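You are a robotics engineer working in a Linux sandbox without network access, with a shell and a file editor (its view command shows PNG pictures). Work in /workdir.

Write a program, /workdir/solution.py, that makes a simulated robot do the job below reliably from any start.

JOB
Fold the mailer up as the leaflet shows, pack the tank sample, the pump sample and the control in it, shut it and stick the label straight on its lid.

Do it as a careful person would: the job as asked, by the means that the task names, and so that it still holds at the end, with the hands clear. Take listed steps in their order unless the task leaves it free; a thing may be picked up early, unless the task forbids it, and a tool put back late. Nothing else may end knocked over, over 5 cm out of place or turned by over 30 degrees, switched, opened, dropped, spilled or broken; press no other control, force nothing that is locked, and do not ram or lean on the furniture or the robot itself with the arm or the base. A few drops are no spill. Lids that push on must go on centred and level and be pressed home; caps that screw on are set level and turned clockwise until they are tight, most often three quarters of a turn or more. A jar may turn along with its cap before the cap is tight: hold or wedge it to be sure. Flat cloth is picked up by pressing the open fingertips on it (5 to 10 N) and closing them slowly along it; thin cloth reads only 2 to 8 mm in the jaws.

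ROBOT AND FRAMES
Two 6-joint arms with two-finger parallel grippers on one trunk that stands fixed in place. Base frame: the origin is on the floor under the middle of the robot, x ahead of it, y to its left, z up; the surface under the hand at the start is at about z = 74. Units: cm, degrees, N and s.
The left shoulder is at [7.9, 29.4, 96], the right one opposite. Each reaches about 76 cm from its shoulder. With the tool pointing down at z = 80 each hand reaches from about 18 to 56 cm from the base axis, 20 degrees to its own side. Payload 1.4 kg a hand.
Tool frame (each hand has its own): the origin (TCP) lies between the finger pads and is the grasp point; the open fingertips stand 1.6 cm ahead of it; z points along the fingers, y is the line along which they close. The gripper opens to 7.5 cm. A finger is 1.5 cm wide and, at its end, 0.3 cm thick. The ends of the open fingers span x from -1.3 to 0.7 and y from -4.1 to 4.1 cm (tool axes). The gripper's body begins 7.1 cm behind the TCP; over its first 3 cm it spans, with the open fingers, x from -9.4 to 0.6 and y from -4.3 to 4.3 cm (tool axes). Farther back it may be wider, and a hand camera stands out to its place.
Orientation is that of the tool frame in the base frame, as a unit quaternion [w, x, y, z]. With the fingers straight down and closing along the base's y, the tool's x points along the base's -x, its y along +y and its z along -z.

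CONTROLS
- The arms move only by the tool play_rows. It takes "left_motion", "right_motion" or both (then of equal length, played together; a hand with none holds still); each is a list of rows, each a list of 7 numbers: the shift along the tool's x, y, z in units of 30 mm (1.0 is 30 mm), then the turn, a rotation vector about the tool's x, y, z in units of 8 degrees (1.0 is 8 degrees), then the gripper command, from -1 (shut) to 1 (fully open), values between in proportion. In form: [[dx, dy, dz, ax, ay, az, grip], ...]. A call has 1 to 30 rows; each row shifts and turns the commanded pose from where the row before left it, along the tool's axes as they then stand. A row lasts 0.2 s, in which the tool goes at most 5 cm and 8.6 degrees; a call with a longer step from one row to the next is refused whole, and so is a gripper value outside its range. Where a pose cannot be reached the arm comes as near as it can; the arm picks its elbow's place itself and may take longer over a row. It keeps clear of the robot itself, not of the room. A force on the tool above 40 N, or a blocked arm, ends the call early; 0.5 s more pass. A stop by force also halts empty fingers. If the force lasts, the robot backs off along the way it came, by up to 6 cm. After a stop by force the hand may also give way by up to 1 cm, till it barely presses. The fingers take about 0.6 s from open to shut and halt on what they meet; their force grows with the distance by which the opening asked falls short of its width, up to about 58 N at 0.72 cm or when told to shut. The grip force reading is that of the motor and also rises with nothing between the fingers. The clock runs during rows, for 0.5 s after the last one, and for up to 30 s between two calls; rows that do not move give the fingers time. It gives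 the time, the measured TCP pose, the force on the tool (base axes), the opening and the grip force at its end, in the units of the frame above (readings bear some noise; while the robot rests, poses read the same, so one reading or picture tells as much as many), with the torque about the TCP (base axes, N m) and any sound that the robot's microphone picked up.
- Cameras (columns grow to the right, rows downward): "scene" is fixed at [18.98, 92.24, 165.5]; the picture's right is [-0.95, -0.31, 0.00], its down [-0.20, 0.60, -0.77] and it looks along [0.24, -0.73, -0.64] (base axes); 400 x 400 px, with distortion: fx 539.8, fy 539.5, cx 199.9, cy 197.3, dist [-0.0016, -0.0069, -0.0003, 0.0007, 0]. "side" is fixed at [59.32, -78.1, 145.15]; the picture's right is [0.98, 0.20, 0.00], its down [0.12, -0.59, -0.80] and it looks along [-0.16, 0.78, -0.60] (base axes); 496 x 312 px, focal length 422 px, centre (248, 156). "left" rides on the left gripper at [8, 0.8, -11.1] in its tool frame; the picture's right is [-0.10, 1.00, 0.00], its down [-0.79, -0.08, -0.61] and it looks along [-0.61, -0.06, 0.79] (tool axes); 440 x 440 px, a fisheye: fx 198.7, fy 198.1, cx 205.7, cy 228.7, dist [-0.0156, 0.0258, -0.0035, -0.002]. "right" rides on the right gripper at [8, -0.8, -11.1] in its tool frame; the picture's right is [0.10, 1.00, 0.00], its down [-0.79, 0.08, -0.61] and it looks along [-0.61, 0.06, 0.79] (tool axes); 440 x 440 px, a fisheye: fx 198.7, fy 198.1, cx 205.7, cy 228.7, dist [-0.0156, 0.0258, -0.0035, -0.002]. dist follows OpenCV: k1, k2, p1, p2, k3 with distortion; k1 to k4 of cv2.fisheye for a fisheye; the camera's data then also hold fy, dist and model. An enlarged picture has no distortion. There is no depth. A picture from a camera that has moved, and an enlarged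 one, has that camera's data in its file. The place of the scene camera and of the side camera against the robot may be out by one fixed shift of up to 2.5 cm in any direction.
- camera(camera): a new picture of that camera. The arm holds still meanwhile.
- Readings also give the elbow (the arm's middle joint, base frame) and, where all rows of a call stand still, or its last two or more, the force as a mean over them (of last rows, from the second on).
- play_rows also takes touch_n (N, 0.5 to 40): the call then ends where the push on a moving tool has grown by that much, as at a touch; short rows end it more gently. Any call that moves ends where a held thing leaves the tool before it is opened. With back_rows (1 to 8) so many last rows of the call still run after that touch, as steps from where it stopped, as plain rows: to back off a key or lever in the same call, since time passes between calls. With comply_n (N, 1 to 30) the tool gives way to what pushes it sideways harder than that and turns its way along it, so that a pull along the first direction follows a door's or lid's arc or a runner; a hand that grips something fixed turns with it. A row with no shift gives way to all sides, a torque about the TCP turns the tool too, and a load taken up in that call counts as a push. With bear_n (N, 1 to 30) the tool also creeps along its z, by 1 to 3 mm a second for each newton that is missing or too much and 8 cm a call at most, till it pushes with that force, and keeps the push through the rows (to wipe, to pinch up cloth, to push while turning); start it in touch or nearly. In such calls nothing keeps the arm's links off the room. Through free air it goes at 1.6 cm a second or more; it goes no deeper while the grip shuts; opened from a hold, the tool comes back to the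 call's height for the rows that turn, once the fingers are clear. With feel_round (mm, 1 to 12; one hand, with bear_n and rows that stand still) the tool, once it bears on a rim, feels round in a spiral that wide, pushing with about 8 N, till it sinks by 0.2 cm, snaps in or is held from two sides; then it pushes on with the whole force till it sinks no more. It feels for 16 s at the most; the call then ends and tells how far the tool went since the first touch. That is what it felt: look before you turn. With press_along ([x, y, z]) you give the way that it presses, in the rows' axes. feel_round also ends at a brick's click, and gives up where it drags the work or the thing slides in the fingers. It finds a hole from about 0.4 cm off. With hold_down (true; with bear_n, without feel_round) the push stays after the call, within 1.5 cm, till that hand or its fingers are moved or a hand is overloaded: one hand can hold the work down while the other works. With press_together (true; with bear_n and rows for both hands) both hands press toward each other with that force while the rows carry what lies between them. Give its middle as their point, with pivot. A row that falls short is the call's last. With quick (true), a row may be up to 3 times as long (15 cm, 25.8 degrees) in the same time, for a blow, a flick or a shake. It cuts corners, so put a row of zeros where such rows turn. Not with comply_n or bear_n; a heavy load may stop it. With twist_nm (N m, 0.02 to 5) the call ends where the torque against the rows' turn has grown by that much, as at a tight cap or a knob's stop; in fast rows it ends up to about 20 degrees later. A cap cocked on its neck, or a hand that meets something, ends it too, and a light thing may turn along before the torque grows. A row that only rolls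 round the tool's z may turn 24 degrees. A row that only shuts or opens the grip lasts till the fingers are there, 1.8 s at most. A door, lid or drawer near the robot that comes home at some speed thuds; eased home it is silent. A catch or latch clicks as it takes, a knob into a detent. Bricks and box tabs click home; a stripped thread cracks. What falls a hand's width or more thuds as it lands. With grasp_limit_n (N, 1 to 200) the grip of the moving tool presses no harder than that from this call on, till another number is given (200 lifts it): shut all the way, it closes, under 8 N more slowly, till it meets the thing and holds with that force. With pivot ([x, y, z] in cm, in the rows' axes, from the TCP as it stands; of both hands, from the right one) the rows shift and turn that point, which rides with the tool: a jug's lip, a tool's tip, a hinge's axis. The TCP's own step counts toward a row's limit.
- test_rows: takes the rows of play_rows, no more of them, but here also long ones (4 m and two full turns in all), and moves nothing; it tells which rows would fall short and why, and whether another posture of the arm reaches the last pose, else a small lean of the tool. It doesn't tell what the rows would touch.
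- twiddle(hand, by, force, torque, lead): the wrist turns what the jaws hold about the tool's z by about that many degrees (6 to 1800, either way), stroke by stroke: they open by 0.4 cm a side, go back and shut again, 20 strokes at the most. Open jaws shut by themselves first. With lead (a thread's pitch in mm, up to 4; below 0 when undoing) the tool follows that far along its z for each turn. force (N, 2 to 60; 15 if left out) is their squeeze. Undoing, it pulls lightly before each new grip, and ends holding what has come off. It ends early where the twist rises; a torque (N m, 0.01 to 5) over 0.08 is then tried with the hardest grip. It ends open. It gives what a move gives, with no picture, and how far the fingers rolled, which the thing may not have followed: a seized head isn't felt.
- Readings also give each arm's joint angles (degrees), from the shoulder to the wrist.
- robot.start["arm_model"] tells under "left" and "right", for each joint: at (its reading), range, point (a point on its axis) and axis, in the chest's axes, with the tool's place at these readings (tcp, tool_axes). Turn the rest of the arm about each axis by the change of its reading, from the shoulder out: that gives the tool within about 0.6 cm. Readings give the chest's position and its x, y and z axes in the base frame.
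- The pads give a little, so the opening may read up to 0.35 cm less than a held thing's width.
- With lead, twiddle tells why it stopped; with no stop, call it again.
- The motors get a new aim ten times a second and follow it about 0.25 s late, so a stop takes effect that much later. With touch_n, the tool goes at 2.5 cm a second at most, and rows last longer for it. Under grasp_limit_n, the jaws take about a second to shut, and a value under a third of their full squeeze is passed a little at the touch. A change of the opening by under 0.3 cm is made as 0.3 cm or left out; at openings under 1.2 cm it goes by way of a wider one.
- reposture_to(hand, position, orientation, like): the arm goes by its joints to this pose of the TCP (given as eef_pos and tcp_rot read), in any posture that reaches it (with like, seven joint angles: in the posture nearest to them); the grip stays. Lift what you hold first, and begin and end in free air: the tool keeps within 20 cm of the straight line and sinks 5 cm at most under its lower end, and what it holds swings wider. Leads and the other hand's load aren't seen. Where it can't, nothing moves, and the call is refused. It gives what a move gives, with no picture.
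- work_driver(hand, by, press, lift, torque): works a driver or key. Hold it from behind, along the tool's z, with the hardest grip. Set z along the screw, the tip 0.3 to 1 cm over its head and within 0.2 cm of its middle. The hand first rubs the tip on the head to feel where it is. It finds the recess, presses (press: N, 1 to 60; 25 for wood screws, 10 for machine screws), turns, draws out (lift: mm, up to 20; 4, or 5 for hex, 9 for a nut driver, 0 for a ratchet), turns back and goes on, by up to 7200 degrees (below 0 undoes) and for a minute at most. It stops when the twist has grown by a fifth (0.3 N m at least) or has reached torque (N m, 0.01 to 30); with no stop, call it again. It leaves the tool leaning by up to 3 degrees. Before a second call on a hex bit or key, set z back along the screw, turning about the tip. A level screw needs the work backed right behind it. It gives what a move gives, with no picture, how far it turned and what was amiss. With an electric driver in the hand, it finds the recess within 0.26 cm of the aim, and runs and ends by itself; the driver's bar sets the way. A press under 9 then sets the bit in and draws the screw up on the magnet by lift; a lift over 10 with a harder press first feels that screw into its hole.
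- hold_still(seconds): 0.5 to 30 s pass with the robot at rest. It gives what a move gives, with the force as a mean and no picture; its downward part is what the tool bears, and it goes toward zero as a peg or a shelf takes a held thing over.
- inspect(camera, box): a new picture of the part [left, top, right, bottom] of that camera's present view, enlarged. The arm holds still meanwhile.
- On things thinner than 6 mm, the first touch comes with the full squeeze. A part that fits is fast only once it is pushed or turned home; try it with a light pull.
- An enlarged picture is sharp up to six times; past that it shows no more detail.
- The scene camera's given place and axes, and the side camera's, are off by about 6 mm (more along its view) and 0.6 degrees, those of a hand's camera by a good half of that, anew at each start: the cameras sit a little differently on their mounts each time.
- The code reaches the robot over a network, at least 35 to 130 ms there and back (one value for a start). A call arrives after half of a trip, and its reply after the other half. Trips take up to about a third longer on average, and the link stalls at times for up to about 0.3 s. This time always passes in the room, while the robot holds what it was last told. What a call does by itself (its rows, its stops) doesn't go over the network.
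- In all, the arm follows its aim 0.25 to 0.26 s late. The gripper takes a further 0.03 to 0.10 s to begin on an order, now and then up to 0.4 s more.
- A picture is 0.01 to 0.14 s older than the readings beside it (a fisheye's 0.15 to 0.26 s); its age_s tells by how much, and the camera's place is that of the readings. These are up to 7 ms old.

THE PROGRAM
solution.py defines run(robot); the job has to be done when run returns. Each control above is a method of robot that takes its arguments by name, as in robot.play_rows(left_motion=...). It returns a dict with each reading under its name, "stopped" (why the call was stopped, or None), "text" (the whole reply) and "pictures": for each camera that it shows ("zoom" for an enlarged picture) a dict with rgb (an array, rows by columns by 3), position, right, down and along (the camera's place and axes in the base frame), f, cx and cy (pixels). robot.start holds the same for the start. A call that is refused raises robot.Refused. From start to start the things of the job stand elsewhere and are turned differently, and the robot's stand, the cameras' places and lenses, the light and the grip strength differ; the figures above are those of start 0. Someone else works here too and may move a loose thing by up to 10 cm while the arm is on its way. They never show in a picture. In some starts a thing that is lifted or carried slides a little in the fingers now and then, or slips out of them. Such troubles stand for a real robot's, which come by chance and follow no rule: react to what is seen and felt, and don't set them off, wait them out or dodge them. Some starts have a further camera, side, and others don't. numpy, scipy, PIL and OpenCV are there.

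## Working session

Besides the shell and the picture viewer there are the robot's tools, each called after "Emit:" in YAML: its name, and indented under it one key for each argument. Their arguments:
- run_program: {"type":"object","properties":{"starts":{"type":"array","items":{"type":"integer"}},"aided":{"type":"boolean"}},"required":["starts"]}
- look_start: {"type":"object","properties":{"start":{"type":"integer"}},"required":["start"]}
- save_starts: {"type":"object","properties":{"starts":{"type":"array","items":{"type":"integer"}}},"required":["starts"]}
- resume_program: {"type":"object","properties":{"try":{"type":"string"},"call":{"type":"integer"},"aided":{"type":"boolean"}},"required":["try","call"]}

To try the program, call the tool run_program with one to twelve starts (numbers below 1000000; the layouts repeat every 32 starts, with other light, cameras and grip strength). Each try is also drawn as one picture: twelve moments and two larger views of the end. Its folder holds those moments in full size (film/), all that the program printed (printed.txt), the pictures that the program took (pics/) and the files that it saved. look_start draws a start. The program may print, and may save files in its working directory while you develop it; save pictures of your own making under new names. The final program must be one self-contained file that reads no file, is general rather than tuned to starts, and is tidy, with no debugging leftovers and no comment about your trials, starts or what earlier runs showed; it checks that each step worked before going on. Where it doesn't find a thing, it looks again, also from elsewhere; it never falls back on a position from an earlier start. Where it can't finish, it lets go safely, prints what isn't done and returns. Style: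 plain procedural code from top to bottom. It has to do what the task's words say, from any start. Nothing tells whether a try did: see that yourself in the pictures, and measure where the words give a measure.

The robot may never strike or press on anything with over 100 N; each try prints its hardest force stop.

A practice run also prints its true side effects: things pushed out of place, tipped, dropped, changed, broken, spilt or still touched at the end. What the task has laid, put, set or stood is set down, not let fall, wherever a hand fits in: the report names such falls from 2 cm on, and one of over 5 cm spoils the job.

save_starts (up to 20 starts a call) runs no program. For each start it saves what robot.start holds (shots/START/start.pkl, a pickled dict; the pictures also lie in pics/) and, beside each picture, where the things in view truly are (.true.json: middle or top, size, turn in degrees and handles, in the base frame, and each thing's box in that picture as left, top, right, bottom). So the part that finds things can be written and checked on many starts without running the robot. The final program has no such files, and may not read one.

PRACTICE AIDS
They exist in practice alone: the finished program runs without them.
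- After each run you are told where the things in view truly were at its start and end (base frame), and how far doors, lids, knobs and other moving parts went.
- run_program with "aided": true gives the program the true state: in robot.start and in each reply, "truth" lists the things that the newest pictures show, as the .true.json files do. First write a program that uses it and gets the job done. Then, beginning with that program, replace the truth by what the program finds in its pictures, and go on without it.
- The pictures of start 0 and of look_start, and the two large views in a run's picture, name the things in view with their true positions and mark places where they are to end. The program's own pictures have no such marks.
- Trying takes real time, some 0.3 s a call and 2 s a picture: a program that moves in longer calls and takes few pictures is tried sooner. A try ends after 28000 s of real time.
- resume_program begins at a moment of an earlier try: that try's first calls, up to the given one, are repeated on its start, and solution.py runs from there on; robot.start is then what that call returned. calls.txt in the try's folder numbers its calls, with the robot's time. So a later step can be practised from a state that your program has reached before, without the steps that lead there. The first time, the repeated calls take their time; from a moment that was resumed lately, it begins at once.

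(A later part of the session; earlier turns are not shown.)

```bash
cd /workdir && cat src/d_mailer.py src/d_room.py src/e_fold.py
```

```text
# ---------------------------------------------------------------- the mailer's panels

def both_sides(half):
    return half + [(-x, y) for x, y in half[::-1]]


# Each panel on the flat blank: what it hangs on, a point of its crease, the way outward from it, and its outline.
PANELS = {'base': (None, (0, 0), (0, 0), both_sides([(8.79, -5.15), (8.79, 5.15)])),
          'front': ('base', (0, -5.15), (0, -1), both_sides([(8.5, -10.87), (8.5, -5.15)])),
          'back': ('base', (0, 5.15), (0, 1), both_sides([(8.5, 5.15), (8.5, 10.95)])),
          'lid': ('back', (0, 10.95), (0, 1), both_sides([(7.7, 10.95), (7.7, 20.9)])),
          'tuck': ('lid', (0, 20.9), (0, 1), both_sides([(7.27, 20.9), (7.27, 23.7), (7.1, 24.55), (6.62, 25.28),
                                                         (5.9, 25.76), (5.07, 25.93)]))}
for side_name, s_ in (('right', 1), ('left', -1)):
    for name_, parent_, hinge_, outline_ in (
            ('front ear', 'front', (8.48, -8), [(8.48, -10.7), (10.67, -10.53), (13.2, -9.07), (13.2, -5.78), (8.48, -5.45)]),
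            ('back ear', 'back', (8.48, 8), [(8.48, 5.45), (13.2, 5.78), (13.2, 9.07), (10.67, 10.53), (8.48, 10.7)]),
            ('outer', 'base', (8.79, 0), [(8.79, -5.25), (14.6, -5.25), (14.6, 5.25), (8.79, 5.25)]),
            ('top', side_name + ' outer', (14.6, 0), [(14.6, -4.9), (15.24, -4.85), (15.24, 4.85), (14.6, 4.9)]),
            ('inner', side_name + ' top', (15.24, 0), [(15.24, -4.82), (20.88, -4.53), (20.88, 4.53), (15.24, 4.82)]),
            ('wing', 'lid', (7.64, 16), [(7.64, 11.2), (8.9, 11.45), (9.95, 12.1), (11.0, 13.1), (11.9, 14.25),
                                         (12.6, 15.35), (12.6, 18.41), (7.64, 20.25)])):
        PANELS[side_name + ' ' + name_] = (parent_, (s_ * hinge_[0], hinge_[1]), (s_, 0), [(s_ * x, y) for x, y in outline_][::s_])
ACROSS = {'right': 1, 'left': -1}
SPRING = 20


def panel_frame(name, folds=None, base=None):
    """Origin and axes that take a point of the flat blank (z from the card's middle) to where it is on a panel."""
    parent, hinge, outward, _ = PANELS[name]
    if parent is None:
        origin, axes = frame_of(K['pose']) if base is None else base
        return origin + axes[:, 2] * CARD / 2, axes
    origin, axes = panel_frame(parent, folds, base)
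    angle = folds[name] if folds and name in folds else K['folds'].get(name, 0.0)
    fold, hinge = spin((outward[1], -outward[0], 0), angle), vec(*hinge, 0)
    return origin + axes @ (hinge - fold @ hinge), axes @ fold


def panel_frames(pose, folds):
    """The frames of all panels at once."""
    origin, axes = frame_of(pose)
    frames = {'base': (origin + UP * CARD / 2, axes)}
    for name, (parent, hinge, outward, _) in list(PANELS.items())[1:]:
        (origin, axes), hinge = frames[parent], vec(*hinge, 0)
        fold = turn(vec(outward[1], -outward[0], 0) * np.radians(folds.get(name, 0.0)))
        frames[name] = origin + axes @ (hinge - fold @ hinge), axes @ fold
    return frames


def on_panel(name, x, y, z=0.0, folds=None, base=None):
    origin, axes = panel_frame(name, folds, base)
    return origin + axes @ vec(x, y, z)


def place(x, y, z):
    """A point given in the mailer's frame."""
    origin, axes = frame_of(K['pose'])
    return origin + axes @ vec(x, y, z)


def way(x, y, z):
    """A direction given in the mailer's frame."""
    return frame_of(K['pose'])[1] @ vec(x, y, z)


def tip_at(point, R, opening=SHUT, finger=0, depth=1.6):
    """The stop at which a fingertip (finger 1 or -1 by its side along the tool's y, 0 for the middle) is at a point."""
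    return point - R @ vec(0, finger * opening / 2, depth), R, opening


# ---------------------------------------------------------------- room to move

# A finger and the rest of the hand as balls (x, y, z, radius) in the tool frame.
FINGER_BALLS = np.array([(0, 0.1, 1.0, 0.7), (-0.5, 0.2, -0.2, 1.1), (-1.1, 0.3, -1.6, 1.7), (-0.6, 0.8, -3.6, 1.5),
                         (-3.2, 0.3, -3.7, 1.7), (-0.7, 1.3, -5.7, 1.7), (-3.5, 0.7, -5.9, 1.7), (-6, 0.4, -6, 1.5)])
HAND_BALLS = np.array([(x, y, -8.6, 2.2) for x in (-7.6, -4.4, -1.2) for y in (-2.8, 0, 2.8)]
                      + [(-4.4, 0, z, 3.5) for z in (-12.5, -15.5, -18.5)] + [(2, 0, -13.3, 1.3), (5, 0, -12.3, 1.3), (8, 0, -11.3, 2.2)])
TRUNK = (vec(0, 0, TABLE), np.eye(3), vec(-20, -70, -20), vec(17, 70, 10))
PANEL_GRIDS = {name: np.array([(x, y, 0) for x in np.linspace(low[0], high[0], int((high[0] - low[0]) / 3.5) + 2)
                               for y in np.linspace(low[1], high[1], int((high[1] - low[1]) / 3.5) + 2)])
               for name, panel in PANELS.items() for low, high in [(np.min(panel[3], 0), np.max(panel[3], 0))]}
JAR_RADIUS, JAR_HEIGHT, FEEDER_HEIGHT = 1.8, 3.4, 7.5


def hand_balls(p, R, opening):
    finger = FINGER_BALLS + (0, opening / 2, 0, 0)
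    balls = np.vstack([finger, finger * (1, -1, 1, 1), HAND_BALLS])
    return np.column_stack([p + balls[:, :3] @ R.T, balls[:, 3]])


def arm_balls(hand, q, opening, first=2):
    """The hand and the arm's links from a joint on, as balls."""
    a, A, points, _ = forward(hand, q)
    links = np.vstack([np.linspace(points[j], points[j + 1], 7 if j < 3 else 3) for j in range(first, 5)])
    return np.vstack([hand_balls(*true_pose(hand, a, A, q), opening), np.column_stack([links, np.full(len(links), 4.3)])])


def jar_block(spot):
    return vec(*spot[:2], TABLE), np.eye(3), vec(-JAR_RADIUS, -JAR_RADIUS, 0), vec(JAR_RADIUS, JAR_RADIUS, JAR_HEIGHT)


def feeder_block():
    return (*frame_of(K['label']), vec(-6, -4, 0), vec(6, 10.3, FEEDER_HEIGHT))


def standing_things():
    """The feeder and the jars that stand on the table, as blocks: origin, axes, lowest and highest corner."""
    return [jar_block(spot) for spot in K['jars'].values()] + ([] if K['label'] is None else [feeder_block()])


def mailer_blocks():
    return [(*frame, vec(*np.min(PANELS[name][3], 0), -0.2), vec(*np.max(PANELS[name][3], 0), 0.2))
            for name, frame in panel_frames(K['pose'], K['folds']).items()]


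def mailer_balls(base=None, folds=None):
    """The mailer as small balls."""
    points = np.vstack([origin + PANEL_GRIDS[name] @ axes.T for name in PANELS for origin, axes in [panel_frame(name, folds, base)]])
    return np.column_stack([points, np.full(len(points), 0.2)])


def moved(balls, pose):
    """Balls that were laid out with the mailer at the origin, for the mailer at a pose."""
    return np.column_stack([balls[:, :3] @ spin(UP, pose[2]).T + (pose[0], pose[1], 0), balls[:, 3]])


def gap(balls, blocks):
    """The least distance from balls to blocks."""
    origin, axes, low, high = (np.array(part) for part in zip(*blocks))
    local = np.einsum('bnk,bkj->bnj', balls[None, :, :3] - origin[:, None], axes)
    beyond = np.maximum(np.maximum(low[:, None] - local, local - high[:, None]), 0)
    return (np.linalg.norm(beyond, axis=2) - balls[:, 3]).min()


def gap_between(balls, others):
    return (np.linalg.norm(balls[:, None, :3] - others[None, :, :3], axis=2) - balls[:, 3:] - others[:, 3]).min()


def travel(hand, stop, *further, hanging=0.0, **options):
    """Take a hand to a stop round whatever is in the way, and on through further stops. Something may hang from its tips."""
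    blocks = standing_things() + mailer_blocks() + [TRUNK]
    other = arm_balls(OTHER[hand], reading(OTHER[hand])[2], width(OTHER[hand]))
    opening = K['opening'][hand]
    wide = max(opening, stop[2] or 0)

    def room(q):
        balls = arm_balls(hand, q, wide)
        if hanging:
            p, R = true_pose(hand, *forward(hand, q)[:2], q)
            balls = np.vstack([balls, np.r_[p + R[:, 2] * hanging, hanging]])
        return min(gap(balls, blocks), (balls[:, 2] - balls[:, 3]).min() - TABLE, gap_between(balls, other) - 1.5)

    def squeeze(postures):
        """By how much a way through postures comes too near to anything, but for what its ends force on it."""
        steps = np.vstack([np.linspace(a, b, int(np.abs(b - a).max() / 0.07) + 2) for a, b in zip(postures, postures[1:])])
        rooms, along = np.array([room(q) for q in steps]), np.r_[0, np.cumsum(np.abs(np.diff(steps, axis=0)).max(1))]
        return (np.minimum(np.minimum(rooms[0] + 5 * along, rooms[-1] + 5 * (along[-1] - along)), 3.0) - rooms).max()

    (a, A), (b, B, _) = K['goal'][hand], stop
    leave = {'': [], 'back': [(a - 7 * A[:, 2], A)], 'up': [(a + 7 * UP, A)], 'high': [(a - 4 * A[:, 2] + 13 * UP, A)]}
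    enter = {'': [], 'back': [(b - 7 * B[:, 2], B)], 'up': [(b + 7 * UP, B)], 'high': [(b - 4 * B[:, 2] + 13 * UP, B)]}
    leave, enter = ({key: [posture(hand, *via) for via in vias] for key, vias in ends.items()} for ends in (leave, enter))
    ways = [first + last for first in leave.values() for last in enter.values()]
    ways = sorted(ways, key=len) + [first + [posture(hand, *parking(hand, 0)[:2])] + last for first in leave.values() for last in enter.values()]
    start, (end, miss), best = K['command'][hand][2], posture(hand, b, B), (np.inf, None)
    need(miss < 1.5, f'the {hand} hand cannot reach where it has to go')
    for vias in ways:
        if best[0] > 0.4 and all(miss < 0.5 for _, miss in vias):
            postures = [start] + [q for q, _ in vias] + [end]
            best = min(best, (squeeze(postures), postures), key=lambda way_: way_[0])
    if best[0] > 1.0:
        print('   squeeze', hand, round(best[0], 1))
    steps = [q for a, b in zip(best[1], best[1][1:]) for q in np.linspace(a, b, int(np.abs(b - a).max() / 0.13) + 2)[1:]]
    stops = [(*true_pose(hand, *forward(hand, q)[:2], q), opening if 2 * k < len(steps) else stop[2]) for k, q in enumerate(steps[:-1])]
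    return follow(hand, stops + [stop, *further], **{'speed': 4, **options})


# ---------------------------------------------------------------- holding the mailer

def leaning(hand, outward, forward=0.0, camera=(0, -1, 0)):
    """Tool axes with the hand leaning out to its own side and the fingers pointing toward the lid by so many degrees."""
    return tool(way(-ACROSS[hand] * tan(outward), tan(forward), -1), way(*camera))


def upright_tool(hand, outward, forward=0.0):
    """Tool axes with the jaws closing from front to back and the camera on the hand's own side."""
    return leaning(hand, outward, forward, (ACROSS[hand], 0, 0))


def side_tool(hand, lean, tilt=21.0, base=None):
    """Tool axes with the jaws closing across the mailer, the hand leaning out to its own side and toward the front."""
    axes = frame_of(K['pose'])[1] if base is None else base[1]
    return axes @ tool((-ACROSS[hand] * sin(lean) * cos(tilt), sin(tilt), -cos(lean) * cos(tilt)), (0, -1, 0))


def backed(stop, by, opening=None):
    """A stop drawn back along the fingers."""
    return stop[0] - by * stop[1][:, 2], stop[1], stop[2] if opening is None else opening


def aloft(pose, height, roll):
    """The base's frame when it is lifted and rolled left side up."""
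    origin, axes = frame_of(pose)
    return origin + height * UP, axes @ spin((0, 1, 0), roll)


def wall_grip(fold, base=None):
    """The stop at which the right hand holds the front wall from above."""
    origin, axes = panel_frame('front', {'front': fold}, base)
    return origin + axes @ vec(5, -8.75, 0), axes @ tool((-sin(20), cos(20), 0), (1, 0, 0)), 0


def back_grip(fold, base=None):
    """The stop at which the left hand has the back wall's corner between its fingers, from the side."""
    origin, axes = panel_frame('back', {'back': fold}, base)
    return origin + axes @ vec(-7.7, 10, 0), axes @ tool((cos(28), -sin(28), 0), (0, -1, 0)), 0


def side_grip(base=None):
    """The stop at which the right hand holds its finished side wall from above."""
    return tip_at(on_panel('base', 8.47, 0, 1.35, base=base), side_tool('right', 0, 25, base), 0)


def note_grip(hand):
    """Keep where the holding hand is in the mailer's frame. Under a push the arm gives a little more than it reads."""
    (origin, axes), (p, R) = frame_of(K['pose']), where(hand)
    K['holder'], K['grip'] = hand, (axes.T @ (p - 0.06 * K['push'][hand][:3] - origin), axes.T @ R)


def carrying(base):
    """The stop at which the holding hand has the mailer's base at a frame."""
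    origin, axes = base
    return origin + axes @ K['grip'][0], axes @ K['grip'][1], 0


def take(hand, stop, opening, run_up):
    """Come in along the fingers and shut them on card."""
    travel(hand, backed(stop, run_up, opening))
    follow(hand, [backed(stop, 1, opening)], speed=2)
    settle(hand)
    follow(hand, [backed(stop, 0, opening), stop], rest=3)
    need(width(hand) > 0.08, f'the {hand} hand shut on nothing')


def let_go(hand):
    shift(hand, 0, push=0)
    set_jaws(hand, max(3, K['opening'][hand]), grasp_limit_n=200)
    shift(hand, -8 * K['goal'][hand][1][:, 2])
    if K['holder'] == hand:
        K['holder'] = None


def hold_mailer(hand):
    """Let a hand hold the mailer down: the left one by the back wall, the right one by its side wall."""
    if K['holder'] != hand:
        refit(hand, back=5)
        take(hand, back_grip(K['folds']['back']) if hand == 'left' else side_grip(), 3.5, 7)
        if hand == 'left':
            follow(hand, [back_grip(88)])
            K['folds']['back'] = 88
        shift(hand, 0, push=-10 * UP)
        if K['holder']:
            let_go(OTHER[hand])
        note_grip(hand)


def check_hold(**doubts):
    refit(OTHER[K['holder']], **doubts)
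    note_grip(K['holder'])


def slide(pose):
    """Slide the mailer to a pose by the wall that is held."""
    hand = K['holder']
    if np.linalg.norm((pose - K['pose']) / (1.5, 1.5, 5)) > 1:
        follow(hand, [carrying(aloft(K['pose'], 0.3, 0))], push=0)
        follow(hand, [carrying(aloft(pose, 0.3, 0))], speed=2, turning=5, carrying=True)
        follow(hand, [carrying(frame_of(pose))], push=-10 * UP, rest=1)
        K['pose'] = pose
        check_hold()


# ---------------------------------------------------------------- front and back wall

# Rows for which a crease is kept folded so that it takes its set, and the share of the angle that then stays.
DWELL, SET = 24, 0.585


def pry_stops(start):
    """Stops at which the rear fingertip pins the base, and the front one comes down, takes the wall's edge and lifts it."""
    inset = min(2.0, 7.1 - 5.72 * cos(start))
    pin = place(3.5, inset - 5.15, CARD)

    def stop(rock, opening):
        return tip_at(pin, tool(way(0, -sin(rock - 2.3), -cos(rock - 2.3)), way(1, 0, 0)), opening, -1)

    edges = [vec(inset + 5.72 * cos(fold), 5.72 * sin(fold)) for fold in np.linspace(start, start + (24 if start < 4 else 46), 7)]
    rocks = [np.degrees(np.arctan2(edge[1], edge[0]) - np.arctan2(edges[0][1], edges[0][0])) for edge in edges]
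    return [stop(0, OPEN)] + [stop(rock, edge @ vec(cos(rock), sin(rock))) for rock, edge in zip(rocks, edges)]


def pry_front_wall():
    """One fingertip pins the base, the other one takes the wall's edge and lifts it by rocking the hand."""
    hand, start = 'right', max(0, K['folds'].get('front', 0.0))
    (p, R, _), *rocking = pry_stops(start)
    travel(hand, (p + 5 * UP, R, OPEN), (p + 1.5 * UP, R, OPEN))
    move(hand, p + 0.7 * UP, speed=0.4)
    settle(hand)
    K['contact'][hand] = vec(0, -1.5 if start < 4 else -3.5, 1.6)
    follow(hand, [(p, R, OPEN)] * 2, speed=0.4, push=-16 * UP)
    follow(hand, [backed(rocking[0], 0, 0)], grasp_limit_n=12, rest=1)
    K['contact'][hand] = vec(0, -3.3, 1.6)
    follow(hand, [backed(stop, 0, 0) for stop in rocking[1:]], push=-26 * UP, turning=4)
    p, R, wide = rocking[-1]
    pin = p + R @ vec(0, -wide / 2, 1.6)
    follow(hand, [tip_at(pin, R, width(hand), -1)], push=-3 * UP, grasp_limit_n=200)
    follow(hand, [tip_at(pin + 0.3 * UP, R, OPEN, -1), tip_at(pin + 9 * UP, rocking[0][1], OPEN, -1)], push=0, rest=1)
    K['contact'][hand] = vec(0, 0, 1.6)
    K['folds']['front'] = np.interp(start, (0, 5, 18, 26, 45), (6, 16, 30, 50, 62))


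# The blank on its way from tipped up to set down: shift toward the lid, turn, height, roll, front wall, back wall.
TIPPED, NEARLY, DOWN = (-3, 31, 6.6, 26, 68, 0), (-1, 10, 2.6, 10, 75, 50), (0, 0, 0, 0, 75, 80)


def tipping(site, shift_, yaw, height, roll, front, back):
    """The base's frame, the folds and the stops of both hands at a moment of raising the walls."""
    base = aloft(beside(site, 0, shift_, yaw), height, roll)
    return base, {'front': front, 'back': back}, {'right': wall_grip(front, base), 'left': back_grip(back, base)}


def tip_and_fork(site):
    """Tip the blank up by its front wall, take the back wall from the side and fold it well over. That hand keeps its hold."""
    fold = K['folds']['front'] + 8
    (p, R, _), up = wall_grip(fold), panel_frame('front', {'front': fold})[1] @ vec(0, -1, 0)
    travel('right', (p + 4.5 * up, R, 3.5))
    move('right', p + 0.5 * up, speed=1.5)
    settle('right')
    follow('right', [(p, R, 3.5), (p, R, 0)], rest=2)
    need(width('right') > 0.08, 'the right hand missed the front wall')
    stops = [tipping(site, *TIPPED[:2], height, roll, *TIPPED[4:])[2] for height, roll in ((0.5, 0), (2, 2), (4.3, 12), TIPPED[2:4])]
    K['way_down'] = [stop['right'] for stop in stops[::-1]]
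    follow('right', [wall_grip(TIPPED[4])] + K['way_down'][::-1], speed=1.5, turning=4, rest=1, carrying=True)
    K['pose'] = beside(site, 0, *TIPPED[:2])
    settle('right')
    shift('right', 0)
    fork = stops[-1]['left']
    p, R, _ = backed(fork, 8.5)
    travel('left', (p + 6 * UP, R, 5), (p, R, 5))
    follow('left', [backed(fork, 0, 5)], speed=2)
    set_jaws('left', 0)
    need(width('left') > 0.08, 'the left hand missed the back wall')
    stops = [tipping(site, *moment)[2] for moment in lerp(TIPPED, NEARLY, 4) + lerp(NEARLY, DOWN, 3)]
    play({hand: [stop[hand] for stop in stops] for hand in HANDS}, speed=2, turning=6, rest=1)
    K.update(pose=site, way_down=[])
    p, R, _ = backed(stops[-1]['right'], 6)
    follow('right', [backed(stops[-1]['right'], 0, 3)] * 2 + [(p, R, 3), (p + way(14, 0, 5), R, 3)])
    follow('left', [back_grip(fold) for fold in (95, 115, 130)], push=5 * way(0, -0.5, -1), turning=6, rest=DWELL)
    follow('left', [back_grip(fold) for fold in (115, 100, 88)], push=-8 * UP, turning=6)
    K['folds'].update(front=K['folds']['front'] + 3, back=88)
    note_grip('left')


# Points on the lower part of a finger, from its pad outward, in the tool frame.
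FINGER_END = np.array([(x, y, 1.6 - up) for up in np.arange(0, 4.1, 0.25) for x, y in (
    (0.65, 0), (-0.55 - 0.86 * up, 0), (0.65, 0.2 + 0.186 * up + 0.24 * max(up - 2.85, 0)), (-0.55 - 0.86 * up, 0.2 + 0.07 * up))])


def touching(name, x, y, R, folds, fingers=(1, -1)):
    """Where the fingertips are when the given fingers, with their tips over a point of a panel, just touch its outside."""
    origin, axes = panel_frame(name, folds)
    tip = origin + axes @ vec(x, y, 0)
    points = (tip + np.vstack([FINGER_END * (1, f, 1) - (0, 0, 1.6) for f in fingers]) @ R.T - origin) @ axes
    outline = np.float32(PANELS[name][3])
    depth = max(z for u, v, z in points if cv2.pointPolygonTest(outline, (u, v), False) >= 0)
    return tip - (depth + CARD / 2) * axes[:, 2]


def sweep(hand, name, stop_at, fold, end, most, rest=0):
    """Push a flap round its crease, no faster than the soft arm follows, while the holding hand takes up the push."""
    other, outward = OTHER[hand], PANELS[name][2]
    crease = panel_frame(name)[1] @ vec(outward[1], -outward[0], 0)
    for _ in range(int((end - fold) / 10) + 4):
        behind = 15 * lag(hand)[:3] @ panel_frame(name, {name: fold})[1][:, 2]
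        if fold == end and behind < 5:
            break
        ahead = min(np.clip(24 - behind, 5, 18), end - fold)
        fold = min(fold + ahead + 1e-6, end)
        stop, push = stop_at(fold), needed_push(hand, most * np.interp(fold, (70, 110), (0.4, 1)))
        push[:3] = spin(crease, ahead) @ push[:3]
        level, arm = push[:3] * (1, 1, 0), (stop[0] - K['goal'][other][0]) / 100
        brace = np.r_[K['push'][other][2] * UP - 0.5 * level, -0.5 * cross(arm, level)[2] * UP]
        play({hand: [stop], other: [(*K['goal'][other], None)]}, push={hand: push, other: brace}, speed=0.8)
    if rest:
        shift(hand, 0, rest=rest)
    K['folds'][name] = SET * end


def ease_off(hand, stops, speed=1.0):
    """Let a flap come back slowly along stops."""
    other = OTHER[hand]
    play({hand: stops, other: [(*K['goal'][other], None)] * len(stops)}, push={hand: 0, other: K['push'][other][2] * UP}, speed=speed)


def front_wall_stop(fold):
    R = upright_tool('right', 15, np.interp(fold, (90, 150), (24, 12)))
    return tip_at(touching('front', 2, -9.7, R, {'front': fold}), R)


def crease_front_wall():
    """Press the front wall down onto the base with the shut fingers, so that it will stand upright by itself."""
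    start = K['folds']['front'] - 15
    travel('right', backed(front_wall_stop(start), 5), front_wall_stop(start), speed=3)
    sweep('right', 'front', front_wall_stop, start, 158, 24, DWELL)
    ease_off('right', [front_wall_stop(fold) for fold in (140, 120, 100, 90, 80, 70)])
    follow('right', [backed(front_wall_stop(70), 7)], rest=1)


# ---------------------------------------------------------------- ears and side walls

def back_ear_stop(hand, fold):
    name, R = hand + ' back ear', side_tool(hand, 45, np.interp(fold, (30, 140), (6, 39)))
    return tip_at(touching(name, ACROSS[hand] * 12.1, 7.4, R, {name: fold, 'back': 88}), R)


def front_ear_stop(hand, fold, backing):
    """The rear finger is low on the ear, so that the wall stays up. Past 50 degrees the other one goes in front of the wall."""
    name, R = hand + ' front ear', upright_tool(hand, np.interp(fold, (0, 30, 90, 140), (36, 45, 45, 31)), np.interp(fold, (50, 100), (20, 0)))
    rear = 1 if R[:, 1] @ way(0, 1, 0) > 0 else -1
    tip = touching(name, ACROSS[hand] * np.interp(fold, (20, 80, 140), (12.4, 11.2, 11.7)), -6.8, R, {name: fold, 'front': 87}, (rear,))
    return tip_at(tip, R, max(SHUT, (tip - place(0, -backing, 0)) @ way(0, 1, 0) * np.interp(fold, (75, 100), (0, 1))), rear)


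def fold_back_ear(hand):
    """Sweep the ear round with the shut fingers till it lies near its wall, and hold it there a moment."""
    start = K['folds'].get(hand + ' back ear', 0) - 25
    stop = back_ear_stop(hand, start)
    travel(hand, backed(stop, 5), stop, speed=3)
    sweep(hand, hand + ' back ear', lambda fold: back_ear_stop(hand, fold), start, 148, 8, DWELL)
    ease_off(hand, [back_ear_stop(hand, fold) for fold in (135, 115, 95, 78, 62)])
    follow(hand, [backed(back_ear_stop(hand, 62), 7)], rest=1)


def fold_front_ear(hand):
    """Sweep the ear round with one finger and pinch it toward its wall, which that stands upright."""
    start, inward = K['folds'].get(hand + ' front ear', 0) - 35, way(-ACROSS[hand], 0, 0)
    stop = front_ear_stop(hand, start, 7)
    travel(hand, backed(stop, 5), stop, speed=3)
    follow(hand, [front_ear_stop(hand, fold, 7) for fold in np.linspace(start, 50, 5)[1:]], speed=1, push=inward + way(0, 0.5, 0))
    follow(hand, [front_ear_stop(hand, fold, 7) for fold in (62, 75, 88, 100)], speed=1, push=2 * inward, rest=1)
    follow(hand, [front_ear_stop(hand, *step) for step in lerp((100, 7), (146, 5.2), 4)], speed=0.7, rest=DWELL, push=1.5 * inward)
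    follow(hand, [front_ear_stop(hand, *step) for step in lerp((146, 5.2), (110, 5.2), 2) + lerp((110, 5.2), (100, 7), 3)], speed=0.4, push=0)
    p, R, wide = front_ear_stop(hand, 100, 7)
    follow(hand, [(p - 2 * inward, R, wide), backed((p - 2 * inward, R, wide), 8)], rest=1)
    K['folds'][hand + ' front ear'] = SET * 146


def lifted(hand, part):
    """The base's frame when it is so far on the way up, with the hand's side higher."""
    return aloft(K['pose'], 8 * part, -10 * part * ACROSS[hand])


def side_stop(hand, lift, outer, over, a, b, lean=None, opening=None, spare=0.0):
    """The stop at which the fingertips lie on the inner and the outer side wall, a and b from the strip between them."""
    side, base = ACROSS[hand], lifted(hand, lift)
    folds = {hand + ' outer': outer, hand + ' top': over / 2, hand + ' inner': over / 2}
    upper = on_panel(hand + ' inner', side * (15.24 + a), 0, -CARD / 2 - spare, folds, base)
    chord = (upper - on_panel(hand + ' outer', side * (14.6 - b), 0, -CARD / 2, folds, base)) @ base[1]
    lean = np.degrees(np.arctan2(chord[2], -side * chord[0])) if lean is None else lean
    R = side_tool(hand, lean, np.interp(over, (20, 110), (21, 33)), base)
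    finger = 1 if R[:, 1] @ base[1] @ vec(-side * cos(lean), 0, sin(lean)) > 0 else -1
    return tip_at(upper, R, np.linalg.norm(chord) if opening is None else opening, finger)


# Moments of raising a side wall, as values for side_stop.
OUTSIDE, UNDER, TOUCH = (1, 0, 0, 8, 0, 60, 5, 3.0), (1, 0, 0, 3.6, 0, 60, 5, 3.0), (0.7, 10, 6, 3.8, 0, 58, 5, 0.2)
HALF, LEVEL = (0.3, 42, 12, 4, 0, 55, 5, 0.2), (0, 65, 12, 4, 0, 53, 5, 0.2)


def raise_side(hand):
    """Lift the mailer, get the upper finger under the side's flat strip and set the mailer down, so that the strip folds up."""
    other = OTHER[hand]
    p, R, _ = side_stop(hand, *OUTSIDE)
    travel(hand, (p + 5 * UP, R, 5))
    K['way_down'] = [carrying(frame_of(K['pose']))]
    follow(other, [carrying(aloft(K['pose'], 1.5, 0)), carrying(lifted(hand, 1))], push=0, turning=3, speed=1.5, rest=1, carrying=True)
    follow(hand, [(p, R, 5), side_stop(hand, *UNDER)], speed=2)
    steps = lerp(UNDER, TOUCH, 2) + lerp(TOUCH, HALF, 3) + lerp(HALF, LEVEL, 2)
    play({hand: [side_stop(hand, *step) for step in steps], other: [carrying(lifted(hand, step[0])) for step in steps]}, speed=1.2)
    shift(other, 0, push=-10 * UP)
    K['way_down'] = []
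    K['folds'].update({hand + ' outer': 65, hand + ' top': 6, hand + ' inner': 6})


def roll_over(hand):
    """Stand the side wall up, turn its inner half over with the upper finger and squeeze the two halves together."""
    side = ACROSS[hand]
    follow(hand, [side_stop(hand, 0, fold, 10, 4, 0, 54, 5, 0.2) for fold in (77, 88)], speed=1.2, push=2 * way(-side, 0, 0))
    for a, b in (((10, 55), (50, 52)), ((50, 52), (90, 45))):
        follow(hand, [side_stop(hand, 0, 90, over, 4, 0, lean, 5.4, 0.1) for over, lean in lerp(a, b, 3)], speed=1,
               push=4 * way(-side * cos(b[0]), 0, -sin(b[0])), rest=1)
    for a, b in ((90, 125), (125, 155), (155, 180)):
        follow(hand, [side_stop(hand, 0, 90, over, 4, 3.8) for over in np.linspace(a, b, 4)[1:]], speed=1, turning=4,
               push=-(3 + 4 * sin(b)) * UP, rest=1)
    K['folds'].update({hand + ' outer': 90, hand + ' top': 90, hand + ' inner': 90, hand + ' front ear': 90, hand + ' back ear': 90})


def click_home(hand, clicks):
    """Squeeze the double wall lightly and slide the fingers down on it, which drags its tab into the slot."""
    set_jaws(hand, 0, grasp_limit_n=10, rest=4)
    for force in (12, 18, 24):
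        if K['clicks'] == clicks:
            shift(hand, 0, push=-force * UP, rest=2)
    let_go(hand)
    return K['clicks'] > clicks
```

```bash
cd /workdir && cat src/f_lid.py src/g_jars.py src/h_label.py
```

```text
# ---------------------------------------------------------------- shutting

LID_TILT = 30


def lid_grips(hand, opening):
    """Stops that bring the fingers in from the side, over the flat tuck flap and down onto the lid."""
    origin, axes = panel_frame('lid')
    R = axes @ tool((-ACROSS[hand] * sin(30), -cos(30), 0), (ACROSS[hand], 0, 0))
    return [tip_at(origin + axes @ vec(x * ACROSS[hand], y, 0), R, opening) for x, y in ((15, 22), (11, 22), (4, 21.6), (-0.5, 19.2))]


def hold_lid(hand):
    stops = lid_grips(hand, 4.5)
    travel(hand, *stops[:2], speed=3)
    follow(hand, stops[2:], speed=1.5, rest=1)
    settle(hand)
    follow(hand, [stops[-1], backed(stops[-1], 0, 0)], rest=3)
    need(width(hand) > 0.08, f'the {hand} hand missed the lid')
    shift(hand, 0, push=-7 * UP)


def leave_lid(hand):
    shift(hand, 0, push=0)
    follow(hand, lid_grips(hand, 4.5)[::-1], speed=2)


def wing_stop(hand, fold):
    name, R = hand + ' wing', side_tool(hand, 60, np.interp(fold, (30, 140), (0, 32)))
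    return tip_at(touching(name, ACROSS[hand] * 11.3, 16.9, R, {name: fold}), R)


def crease_wing(hand):
    """Sweep the lid's wing round with the shut fingers, so far that it will stand square by itself."""
    start = K['folds'].get(hand + ' wing', 0) - 25
    travel(hand, backed(wing_stop(hand, start), 6), wing_stop(hand, start), speed=3)
    sweep(hand, hand + ' wing', lambda fold: wing_stop(hand, fold), start, 155, 7, DWELL)
    ease_off(hand, [wing_stop(hand, fold) for fold in (140, 120, 100, 85, 68)])
    follow(hand, [backed(wing_stop(hand, 68), 7)], rest=1)


def astride(name, x, y, R, folds, spare=0.0):
    """The stop at which the front fingertip lies on a flap of the lid, and the rear one behind the lid with room to spare."""
    origin, axes = panel_frame('lid', folds)
    front = 1 if R[:, 1] @ axes[:, 2] > 0 else -1
    tip = touching(name, x, y, R, folds, (front,))
    opening = (axes[:, 2] @ (tip - origin) + CARD / 2) / (axes[:, 2] @ R[:, 1] * front)
    return tip_at(tip, R, max(SHUT, opening + spare), front)


def wing_pinch(hand, fold, lid=None):
    name, side, lid = hand + ' wing', ACROSS[hand], K['folds'].get('lid', 0) if lid is None else lid
    R = panel_frame('lid', {'lid': lid})[1] @ tool((-side * cos(22), -sin(22), np.interp(fold, (0, 60, 145, 174), (0.12, 0, 0, 0.08))), (0, -1, 0))
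    return astride(name, side * np.interp(fold, (60, 120), (11.2, 10.4)), np.interp(fold, (60, 120), (15.0, 14.3)), R, {name: fold, 'lid': lid},
                   np.interp(fold, (0, 60, 110, 145), (0, 1.8, 1.8, 0)))


def take_wing(hand):
    """Sweep a wing round with the front finger and pinch it onto the lid, which gives this hand a hold of the lid."""
    other, start = OTHER[hand], K['folds'].get(hand + ' wing', 0) - 25
    travel(hand, backed(wing_pinch(hand, start), 7), wing_pinch(hand, start), speed=3)
    sweep(hand, hand + ' wing', lambda fold: wing_pinch(hand, fold), start, 112, 7)
    play({hand: [wing_pinch(hand, fold) for fold in (128, 145, 160)], other: [(*K['goal'][other], None)] * 3}, speed=0.5,
         push={hand: way(-2 * ACROSS[hand], 0, 0), other: -5 * UP}, rest=1)
    follow(hand, [backed(wing_pinch(hand, 174), 0, 0)], push=0, speed=0.5, rest=3)
    need(width(hand) > 0.35, f'the {hand} hand missed the wing')
    shift(hand, 0, push=-5 * UP)
    K['folds'][hand + ' wing'] = 174


def tuck_grip(hand, fold, opening, out=0.0):
    origin, axes = panel_frame('tuck', {'tuck': fold})
    R = axes @ tool((-ACROSS[hand] * sin(30), -cos(30), 0), (ACROSS[hand], 0, 0))
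    return tip_at(origin + axes @ vec(0, 22.3 + out, 0), R, opening)


def break_tuck(hand):
    """A crease is stiff till it has been folded once. Take the tuck flap alone and bend it forward."""
    shift(hand, 0, push=0)
    set_jaws(hand, 2)
    follow(hand, [tuck_grip(hand, 0, 2), tuck_grip(hand, 0, 0)], rest=2)
    follow(hand, [tuck_grip(hand, fold, 0) for fold in (15, 30, 45, 60)], turning=5, rest=12)
    follow(hand, [tuck_grip(hand, 45, 0), tuck_grip(hand, 33, 0), tuck_grip(hand, 33, 3), tuck_grip(hand, 33, 3), tuck_grip(hand, 33, 3, 6)], speed=2)
    K['folds']['tuck'] = 30


def tilt_lid(hand):
    follow(hand, [backed(wing_pinch(hand, 174, lid), 0, 0) for lid in (10, 20, LID_TILT)], push=-5 * UP, turning=4, rest=1)
    K['folds']['lid'] = LID_TILT


def ridge_stop(hand, lid, tuck, spare=0.0):
    return astride('tuck', 0, 24.7, upright_tool(hand, 28, lid - LID_TILT), {'lid': lid, 'tuck': tuck}, spare)


def take_ridge(hand):
    """With the lid tilted by the other hand, sweep the tuck flap over with the front finger and stay astride of it."""
    def stop(tuck):
        return ridge_stop(hand, K['folds']['lid'], tuck, np.interp(tuck, (-20, 20, 90, 118), (0, 2.5, 2, 0)))

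    start = K['folds']['tuck'] - 25
    p, R, wide = stop(start)
    travel(hand, (p + 6 * UP, R, wide), (p, R, wide), speed=3)
    sweep(hand, 'tuck', stop, start, 118, 9)
    K['folds']['tuck'] = 110


def free_wing(hand):
    play({each: [(*K['goal'][each], None)] for each in HANDS}, push={hand: -3 * UP, OTHER[hand]: -4 * UP}, rest=1)
    follow(hand, [wing_pinch(hand, fold) for fold in (160, 145, 128, 112, 96, 80)], push=0, speed=0.6)
    follow(hand, [backed(wing_pinch(hand, 80), 8)], rest=1)
    K['folds'][hand + ' wing'] = 92


def behind_stops(hand):
    R = side_tool(hand, 52, -5)
    return [tip_at(place(x * ACROSS[hand], y, z), R) for x, y, z in ((12, 9, 7), (2, 7.6, 1.5), (1, 6.4, 0.7), (1, 6.0, 0.2))]


def stand_behind(hand):
    """Set the shut fingers on the table behind the mailer, as a stop for it."""
    stops = behind_stops(hand)
    travel(hand, *stops[:2], speed=3)
    follow(hand, stops[2:3], speed=0.8)
    settle(hand)
    follow(hand, stops[3:], speed=0.4)
    shift(hand, 0, push=-16 * UP)


def tuck_in(hand, tuck=130):
    """Bring the lid down with the tuck flap held in, let the flap go behind the front wall and press the lid home."""
    other, pose = OTHER[hand], K['pose']
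    shift(hand, 0, push=-2.5 * UP)
    for lid in (31, 38, 45, 52, 59, 65, 70):
        back = way(0, np.interp(lid, (30, 55), (0, 2.5)), 0)
        K['pose'] = beside(pose, 0, max(0, -lag(other)[:3] @ way(0, 1, 0)))
        play({hand: [ridge_stop(hand, lid, tuck)], other: [(*K['goal'][other], None)]}, speed=0.6, turning=4,
             push={hand: back - 2.5 * UP, other: -1.5 * back - 14 * UP})
    p, R, wide = ridge_stop(hand, 70, tuck)
    rear = 1 if R[:, 1] @ way(0, 1, 0) > 0 else -1
    origin, axes = panel_frame('lid', {'lid': 70})
    along = (p + R @ vec(0, rear * wide / 2, 1.6) - origin) @ axes[:, 1]

    def press(lid, forward, opening):
        R = upright_tool(hand, 28, forward)
        return tip_at(touching('lid', 0, along, R, {'lid': lid}, (rear,)), R, opening, rear)

    play({hand: [press(71, 36, wide + 0.6), press(73, 25, wide + 1.4), press(76, 12, 6.5)], other: [(*K['goal'][other], None)] * 3},
         speed=0.4, turning=3, rest=1, push={hand: -4 * UP, other: -12 * UP})
    follow(hand, [press(lid, 12, 6.5) for lid in (83, 90)], speed=0.6, push=-10 * UP, rest=DWELL)
    shift(hand, 0, push=0)
    shift(hand, 3 * UP, speed=0.6)
    shift(hand, way(0, -3, 10))
    shift(other, way(0, 0.5, 0.5), push=0)
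    shift(other, way(2 * ACROSS[other], 2.5, 1))
    shift(other, way(10 * ACROSS[other], 0, 10), rest=1)
    K['folds'].update({'lid': 90, 'tuck': 90, 'left wing': 90, 'right wing': 90})


# ---------------------------------------------------------------- jars

# The TCP's height over a held jar's foot, and the jars' places across the mailer.
JAR_GRIP, SEATS = 2.9, dict(zip(JARS, (4.3, 0.1, -4.1)))


def jar_tool(azimuth, lean):
    return spin(UP, azimuth) @ tool((tan(lean), tan(4), -1), (-1, 0, 0))


def jar_stop(spot, azimuth, lean, foot=0.0, opening=0):
    return vec(*spot[:2], TABLE + foot + JAR_GRIP), jar_tool(azimuth, lean), opening


def jar_approach(spot, others, leans=(28, 35, 42, 48)):
    """The best way for the left hand to stand at a jar: its merit, azimuth and lean."""
    blocks, best = [jar_block(other) for other in others] + mailer_blocks() + [TRUNK], (-np.inf, 0, 0)
    for lean in leans:
        for azimuth in sorted(range(-110, 111, 20), key=abs):
            stop = jar_stop(spot, azimuth, lean, 0, 5.6)
            merit = min(16, 12 * min(gap(hand_balls(*backed(stop, by)), blocks) for by in (0, 4)) + 2) - 0.3 * (lean - 28)
            if merit > best[0]:
                best = max(best, (min(merit, slack('left', *stop[:2]), slack('left', *backed(stop, 7)[:2])), azimuth, lean))
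    return best


def search_jar(name):
    """Look for a jar all over the table, from further places if need be."""
    K['jars'].pop(name, None)
    views = [overview('left')] + fixed_views()
    spot = find_jar(views, name)
    if spot is None:
        park('left')
        spot = find_jar(views + fixed_views() + [look('left')], name)
    need(spot is not None, f'the {name} is not in view')
    K['jars'][name] = spot


def pick_jar(name):
    """Take a jar from the table, after a last look from close by. Returns the hand's azimuth and lean."""
    for _ in range(4):
        spot = K['jars'][name]
        merit, azimuth, lean = jar_approach(spot, [other for key, other in K['jars'].items() if key != name])
        need(merit > -3, f'the {name} stands where the left hand cannot take it')
        travel('left', backed(jar_stop(spot, azimuth, lean, 0, OPEN), 7), rest=1)
        seen = find_jar([look('left')], name, spot, 13)
        if seen is None:
            search_jar(name)
            continue
        K['jars'][name] = seen
        if np.linalg.norm(seen - spot) < 1.5:
            settle('left')
            stop = jar_stop(seen, azimuth, lean)
            follow('left', [backed(stop, 5, 5.6), backed(stop, 0, 5.6)], speed=1.5)
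            set_jaws('left', 0, rest=4, grasp_limit_n=25)
            if 2.9 < width('left') < 4:
                K['load'] = name
                del K['jars'][name]
                return azimuth, lean
            set_jaws('left', 5.6, grasp_limit_n=200)
            follow('left', [backed(stop, 7, OPEN)])
    raise Trouble(f'the {name} could not be taken')


def carry_jar(start, end, azimuths, lean):
    """Carry the held jar as low as the other jars allow."""
    line = np.linspace(start, end, 20)
    height = 4.6 if any(np.linalg.norm(line - other, axis=1).min() < 7.5 for other in K['jars'].values()) else 1.6
    K['way_down'] = [jar_stop(start, azimuths[0], lean)]
    follow('left', [jar_stop(start, azimuths[0], lean, height)], speed=1.2, carrying=True)
    follow('left', [jar_stop(step[:2], step[2], lean, height) for step in lerp((*start, azimuths[0]), (*end, azimuths[1]), 4)],
           speed=2.5, turning=7, carrying=True)
    K['way_down'] = [jar_stop(end, azimuths[1], lean)]
    need(width('left') > 2.9, f"the {K['load']} slipped out")


def set_jar_down(stop, opening):
    p, R, _ = stop
    move('left', p + 0.8 * UP, R, speed=1.2, carrying=True)
    settle('left')
    move('left', p, speed=0.4, push=-2 * UP, rest=1)
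    set_jaws('left', opening, grasp_limit_n=200, push=0)
    K.update(load=None, way_down=[])
    follow('left', [backed(stop, 4, opening), (p - 4 * R[:, 2] + 6 * UP, R, opening)], speed=2, rest=1)


def bare_table(views):
    """A map (as of table_map) of how far each place is from anything that does not look like the table."""
    votes = 0
    for view in map(uncovered, views):
        seen = table_map(view, view['open']) > 0.9
        colour = np.log(np.stack([table_map(view, channel) for channel in cv2.split(cv2.GaussianBlur(view['rgb'], (0, 0), 1).astype(np.float32))], 2) + 8)
        x, y = np.mgrid[0:100:0.5, -60:70:0.5]
        sure = seen & (np.abs(x - 50) < 12) & (y > 0) & (y < 35) & (colour[..., 2] - colour[..., 0] < 0.25)
        if sure.sum() > 200:
            tint = colour - colour.mean(2, keepdims=True)
            rough = cv2.morphologyEx(colour.mean(2), cv2.MORPH_GRADIENT, np.ones((3, 3)))
            plain = (np.abs(tint - np.median(tint[sure], 0)).max(2) < 0.1) & (rough < 0.2)
            votes = votes + seen * np.where(plain, 1.0, -1.0)
    return cv2.distanceTransform(np.uint8(cv2.medianBlur(np.uint8(votes > 0), 3)), cv2.DIST_L2, 3) / 2


def clear_jars(now, later):
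    """Set the jars that stand in the way of some balls elsewhere, if it can be also out of the way of those to come later."""
    now, later = (balls[balls[:, 2] - balls[:, 3] < TABLE + JAR_HEIGHT + 1.5] for balls in (now, np.vstack([later, mailer_balls()])))
    for name in sorted(K['jars'], key=lambda name: -K['jars'][name][0]):
        if gap(now, [jar_block(K['jars'][name])]) > 0.8:
            continue
        others, lying = [other for key, other in K['jars'].items() if key != name], mailer_balls()
        spots = []
        for spot in np.mgrid[24:70:2.0, 6:50:2.0].reshape(2, -1).T:
            block, room = [jar_block(spot)], K['bare'][int(2 * spot[0]), int(2 * spot[1] + 120)]
            if room > 3 and min([np.linalg.norm(spot - other) for other in others] + [9]) > 5.5 and min(gap(now, block), gap(lying, block)) > 1.3:
                spots.append((8 * min(gap(later, block), 2.5) + 2 * min(room, 5) - 0.1 * np.linalg.norm(spot - (50, 22)), tuple(spot)))
        ways = ((vec(*spot), jar_approach(spot, others, (28, 35))) for _, spot in sorted(spots, reverse=True)[:40])
        spot = next((spot for spot, way_ in ways if way_[0] > 8), None)
        need(spot is not None, f'there is no free place for the {name}')
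        azimuth, lean = pick_jar(name)
        turned = jar_approach(spot, others, (lean,))[1]
        carry_jar(where('left')[0][:2], spot, (azimuth, turned), lean)
        set_jar_down(jar_stop(spot, turned, lean), 5.6)
        K['jars'][name] = spot


def pack_jar(name):
    azimuth, lean = pick_jar(name)
    start, door, yaw = where('left')[0][:2], place(-16.5, -0.3, 0), K['pose'][2]
    corner = place(-19, 5, 0)
    if (start - corner[:2]) @ way(0, 1, 0)[:2] > 0:
        carry_jar(start, corner[:2], (azimuth, (azimuth + yaw) / 2), lean)
        start, azimuth = corner[:2], (azimuth + yaw) / 2
    carry_jar(start, door[:2], (azimuth, yaw), lean)
    refit(back=4)
    door, seat, lean = place(-13.5, -0.3, 0), place(SEATS[name], 0, 0), min(lean, 35)
    follow('left', [jar_stop(door, K['pose'][2], lean, 7.2), jar_stop(seat, K['pose'][2], lean, 7.2)], speed=2.5, carrying=True)
    K['way_down'] = [jar_stop(seat, K['pose'][2], lean, CARD)]
    set_jar_down(K['way_down'][0], 4.4)


# ---------------------------------------------------------------- the label

# Where the fingertips take the label, in its frame, and where its middle belongs on the shut mailer.
PINCH, LABEL_SEAT = vec(0, -2.5, 0), vec(1.8, 0.15, 5.95)


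def label_stop(point, axes, pitch, grip, opening=0):
    """The stop at which the label's near end is at a point and its far end points down by so many degrees.

    The grip is the fingertips' place from that end, and the tool's axes, in the label's frame."""
    axes = axes @ spin((1, 0, 0), -pitch)
    return tip_at(point + axes @ grip[0], axes @ grip[1], opening)


def label_grip(skew, camera):
    return np.zeros(3), tool((-sin(skew), cos(skew), 0), (camera * cos(skew), camera * sin(skew), 0))


def peel_stop(pitch, grip, height=0.0, opening=0):
    origin, axes = frame_of(K['label'])
    return label_stop(origin + axes @ PINCH + (FEEDER_HEIGHT + height) * UP, axes, pitch, grip, opening)


def lay_stop(pitch, y, height, grip, opening=0):
    """The stop with the label's near end so far from its seat's middle, and so high over the lid."""
    return label_stop(place(*(LABEL_SEAT + (0, y, height))), frame_of(K['pose'])[1], pitch, grip, opening)


def choose_label_grip():
    """The pitch and the grip at which the right hand reaches both the feeder and the lid best."""
    best = (-np.inf, None)
    for pitch in (40, 30, 50):
        for camera, skew in [(1, skew) for skew in (-10, 0, -20, 10, -30, 20)] + [(-1, skew) for skew in (30, 45, 15, 60)]:
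            grip = label_grip(skew, camera)
            stops = [backed(peel_stop(pitch, grip), 5), peel_stop(pitch, grip), peel_stop(pitch, grip, 6), lay_stop(30, -2, 6, grip), lay_stop(22, -2.8, 1, grip)]
            merit = 14 - 0.1 * abs(skew + 5) - 0.15 * abs(pitch - 40)
            for stop in stops:
                merit = min(merit, slack('right', *stop[:2])) if merit > best[0] else merit
            best = max(best, (merit, (pitch, grip)), key=lambda option: option[0])
    need(best[0] > -2, 'the label is out of reach')
    return best[1]


def peel_label():
    """Take the label by the end that overhangs the feeder and lift it off."""
    for _ in range(3):
        pitch, grip = choose_label_grip()
        expected = K['label']
        travel('right', backed(peel_stop(pitch, grip, 2, 3), 6), rest=1)
        K['label'] = find_label([look('right')] + fixed_views(vec(*expected[:2], TABLE + FEEDER_HEIGHT), 36), expected, 13)
        if K['label'] is None:
            K['label'] = expected
            raise Trouble('the label is not on its feeder')
        if np.linalg.norm((K['label'] - expected) / (1.5, 1.5, 8)) < 1:
            break
    follow('right', [backed(peel_stop(pitch, grip, 0.2, 3), by) for by in (4, 1)], speed=1)
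    settle('right')
    follow('right', [peel_stop(pitch, grip, 0.2, 3)], speed=1, rest=1)
    follow('right', [peel_stop(pitch, grip, height) for height in (0.4, 0.7, 1.0, 1.2)], rest=2)
    follow('right', [peel_stop(pitch, grip, 4)], speed=0.5)
    follow('right', [peel_stop(pitch, grip, 8)], speed=1)
    K['load'] = 'label'
    return grip


def dab_stop(x, y, height=0.0, opening=SHUT):
    return tip_at(place(*(LABEL_SEAT + (x, y, 0.4 + height))), upright_tool('left', 40), opening)


def measure_label_grip(grip):
    """Look how the label lies in the fingers."""
    p, R = where('right')
    axes = R @ grip[1].T
    origin = p + R @ vec(0, 0, 1.6) - axes @ (grip[0] + PINCH)
    views = [look('left')] + fixed_views(origin, 24)
    origin, axes, share = fit_label(views, origin, axes @ spin((1, 0, 0), -4), (0.6, 0.6, 0.25, 4, 2, 6))
    need(share > 0.35, 'the label is not in the right hand')
    normal = R[:, 1] * np.sign(R[:, 1] @ axes[:, 2])
    across = unit(axes[:, 0] - normal * (axes[:, 0] @ normal))
    flat = np.column_stack([across, cross(normal, across), normal])
    return (p + R @ vec(0, 0, 1.6) - origin - axes @ PINCH) @ flat * (1, 1, 0), flat.T @ R


def lay_label(grip):
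    """Let the label's far edge touch the lid, roll the label down, pin it with the other hand and draw the fingers out."""
    refit('left', lid=3)
    y, height = 4 - 6.5 * cos(34), 6.5 * sin(34)
    travel('right', lay_stop(30, y, height + 6, grip), lay_stop(30, y, height + 2, grip), hanging=4, rest=1)
    travel('left', dab_stop(-6, 1, 8, OPEN), rest=1)
    grip = measure_label_grip(grip)
    follow('right', [lay_stop(30, y, height + 1, grip)], speed=0.6, rest=1)
    settle('right')
    follow('right', [lay_stop(30, y, height - 0.3, grip), lay_stop(25, -2.15, 1.9, grip), lay_stop(22, -2.45, 0.9, grip)], speed=0.4, rest=1)
    follow('left', [dab_stop(-4, 2.4, 5), dab_stop(0, 2.4, 3), dab_stop(0, 2.4)], speed=1.5)
    shift('left', 0, push=-8 * UP, rest=3)
    follow('right', [lay_stop(22, -2.45, 1.2, grip, 1.5)], rest=3)
    follow('right', [lay_stop(22, -4.2, 1.2, grip, 1.5), lay_stop(22, -7, 1.5, grip, 1.5)], speed=0.45)
    follow('right', [lay_stop(22, -9, 7, grip, 1.5)], speed=2)
    K['load'] = None


def press_label():
    """Dab the label down all over with both fingertips."""
    shift('left', 0, push=0)
    shift('left', 1.5 * UP)
    for x, opening in ((0, 2.2), (-2.1, 2.2), (2.1, 2.2), (2.1, 6.2), (0, 6.2), (-2.1, 6.2)):
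        follow('left', [dab_stop(x, 0, 1.5, opening)] * 2 + [dab_stop(x, 0, 0, opening)], speed=1.2, push=0)
        shift('left', 0, push=-10 * UP, rest=2)
        follow('left', [dab_stop(x, 0, 1.5, opening)], push=0)
    follow('left', [dab_stop(-3, 0, 8, OPEN)], rest=1)
```

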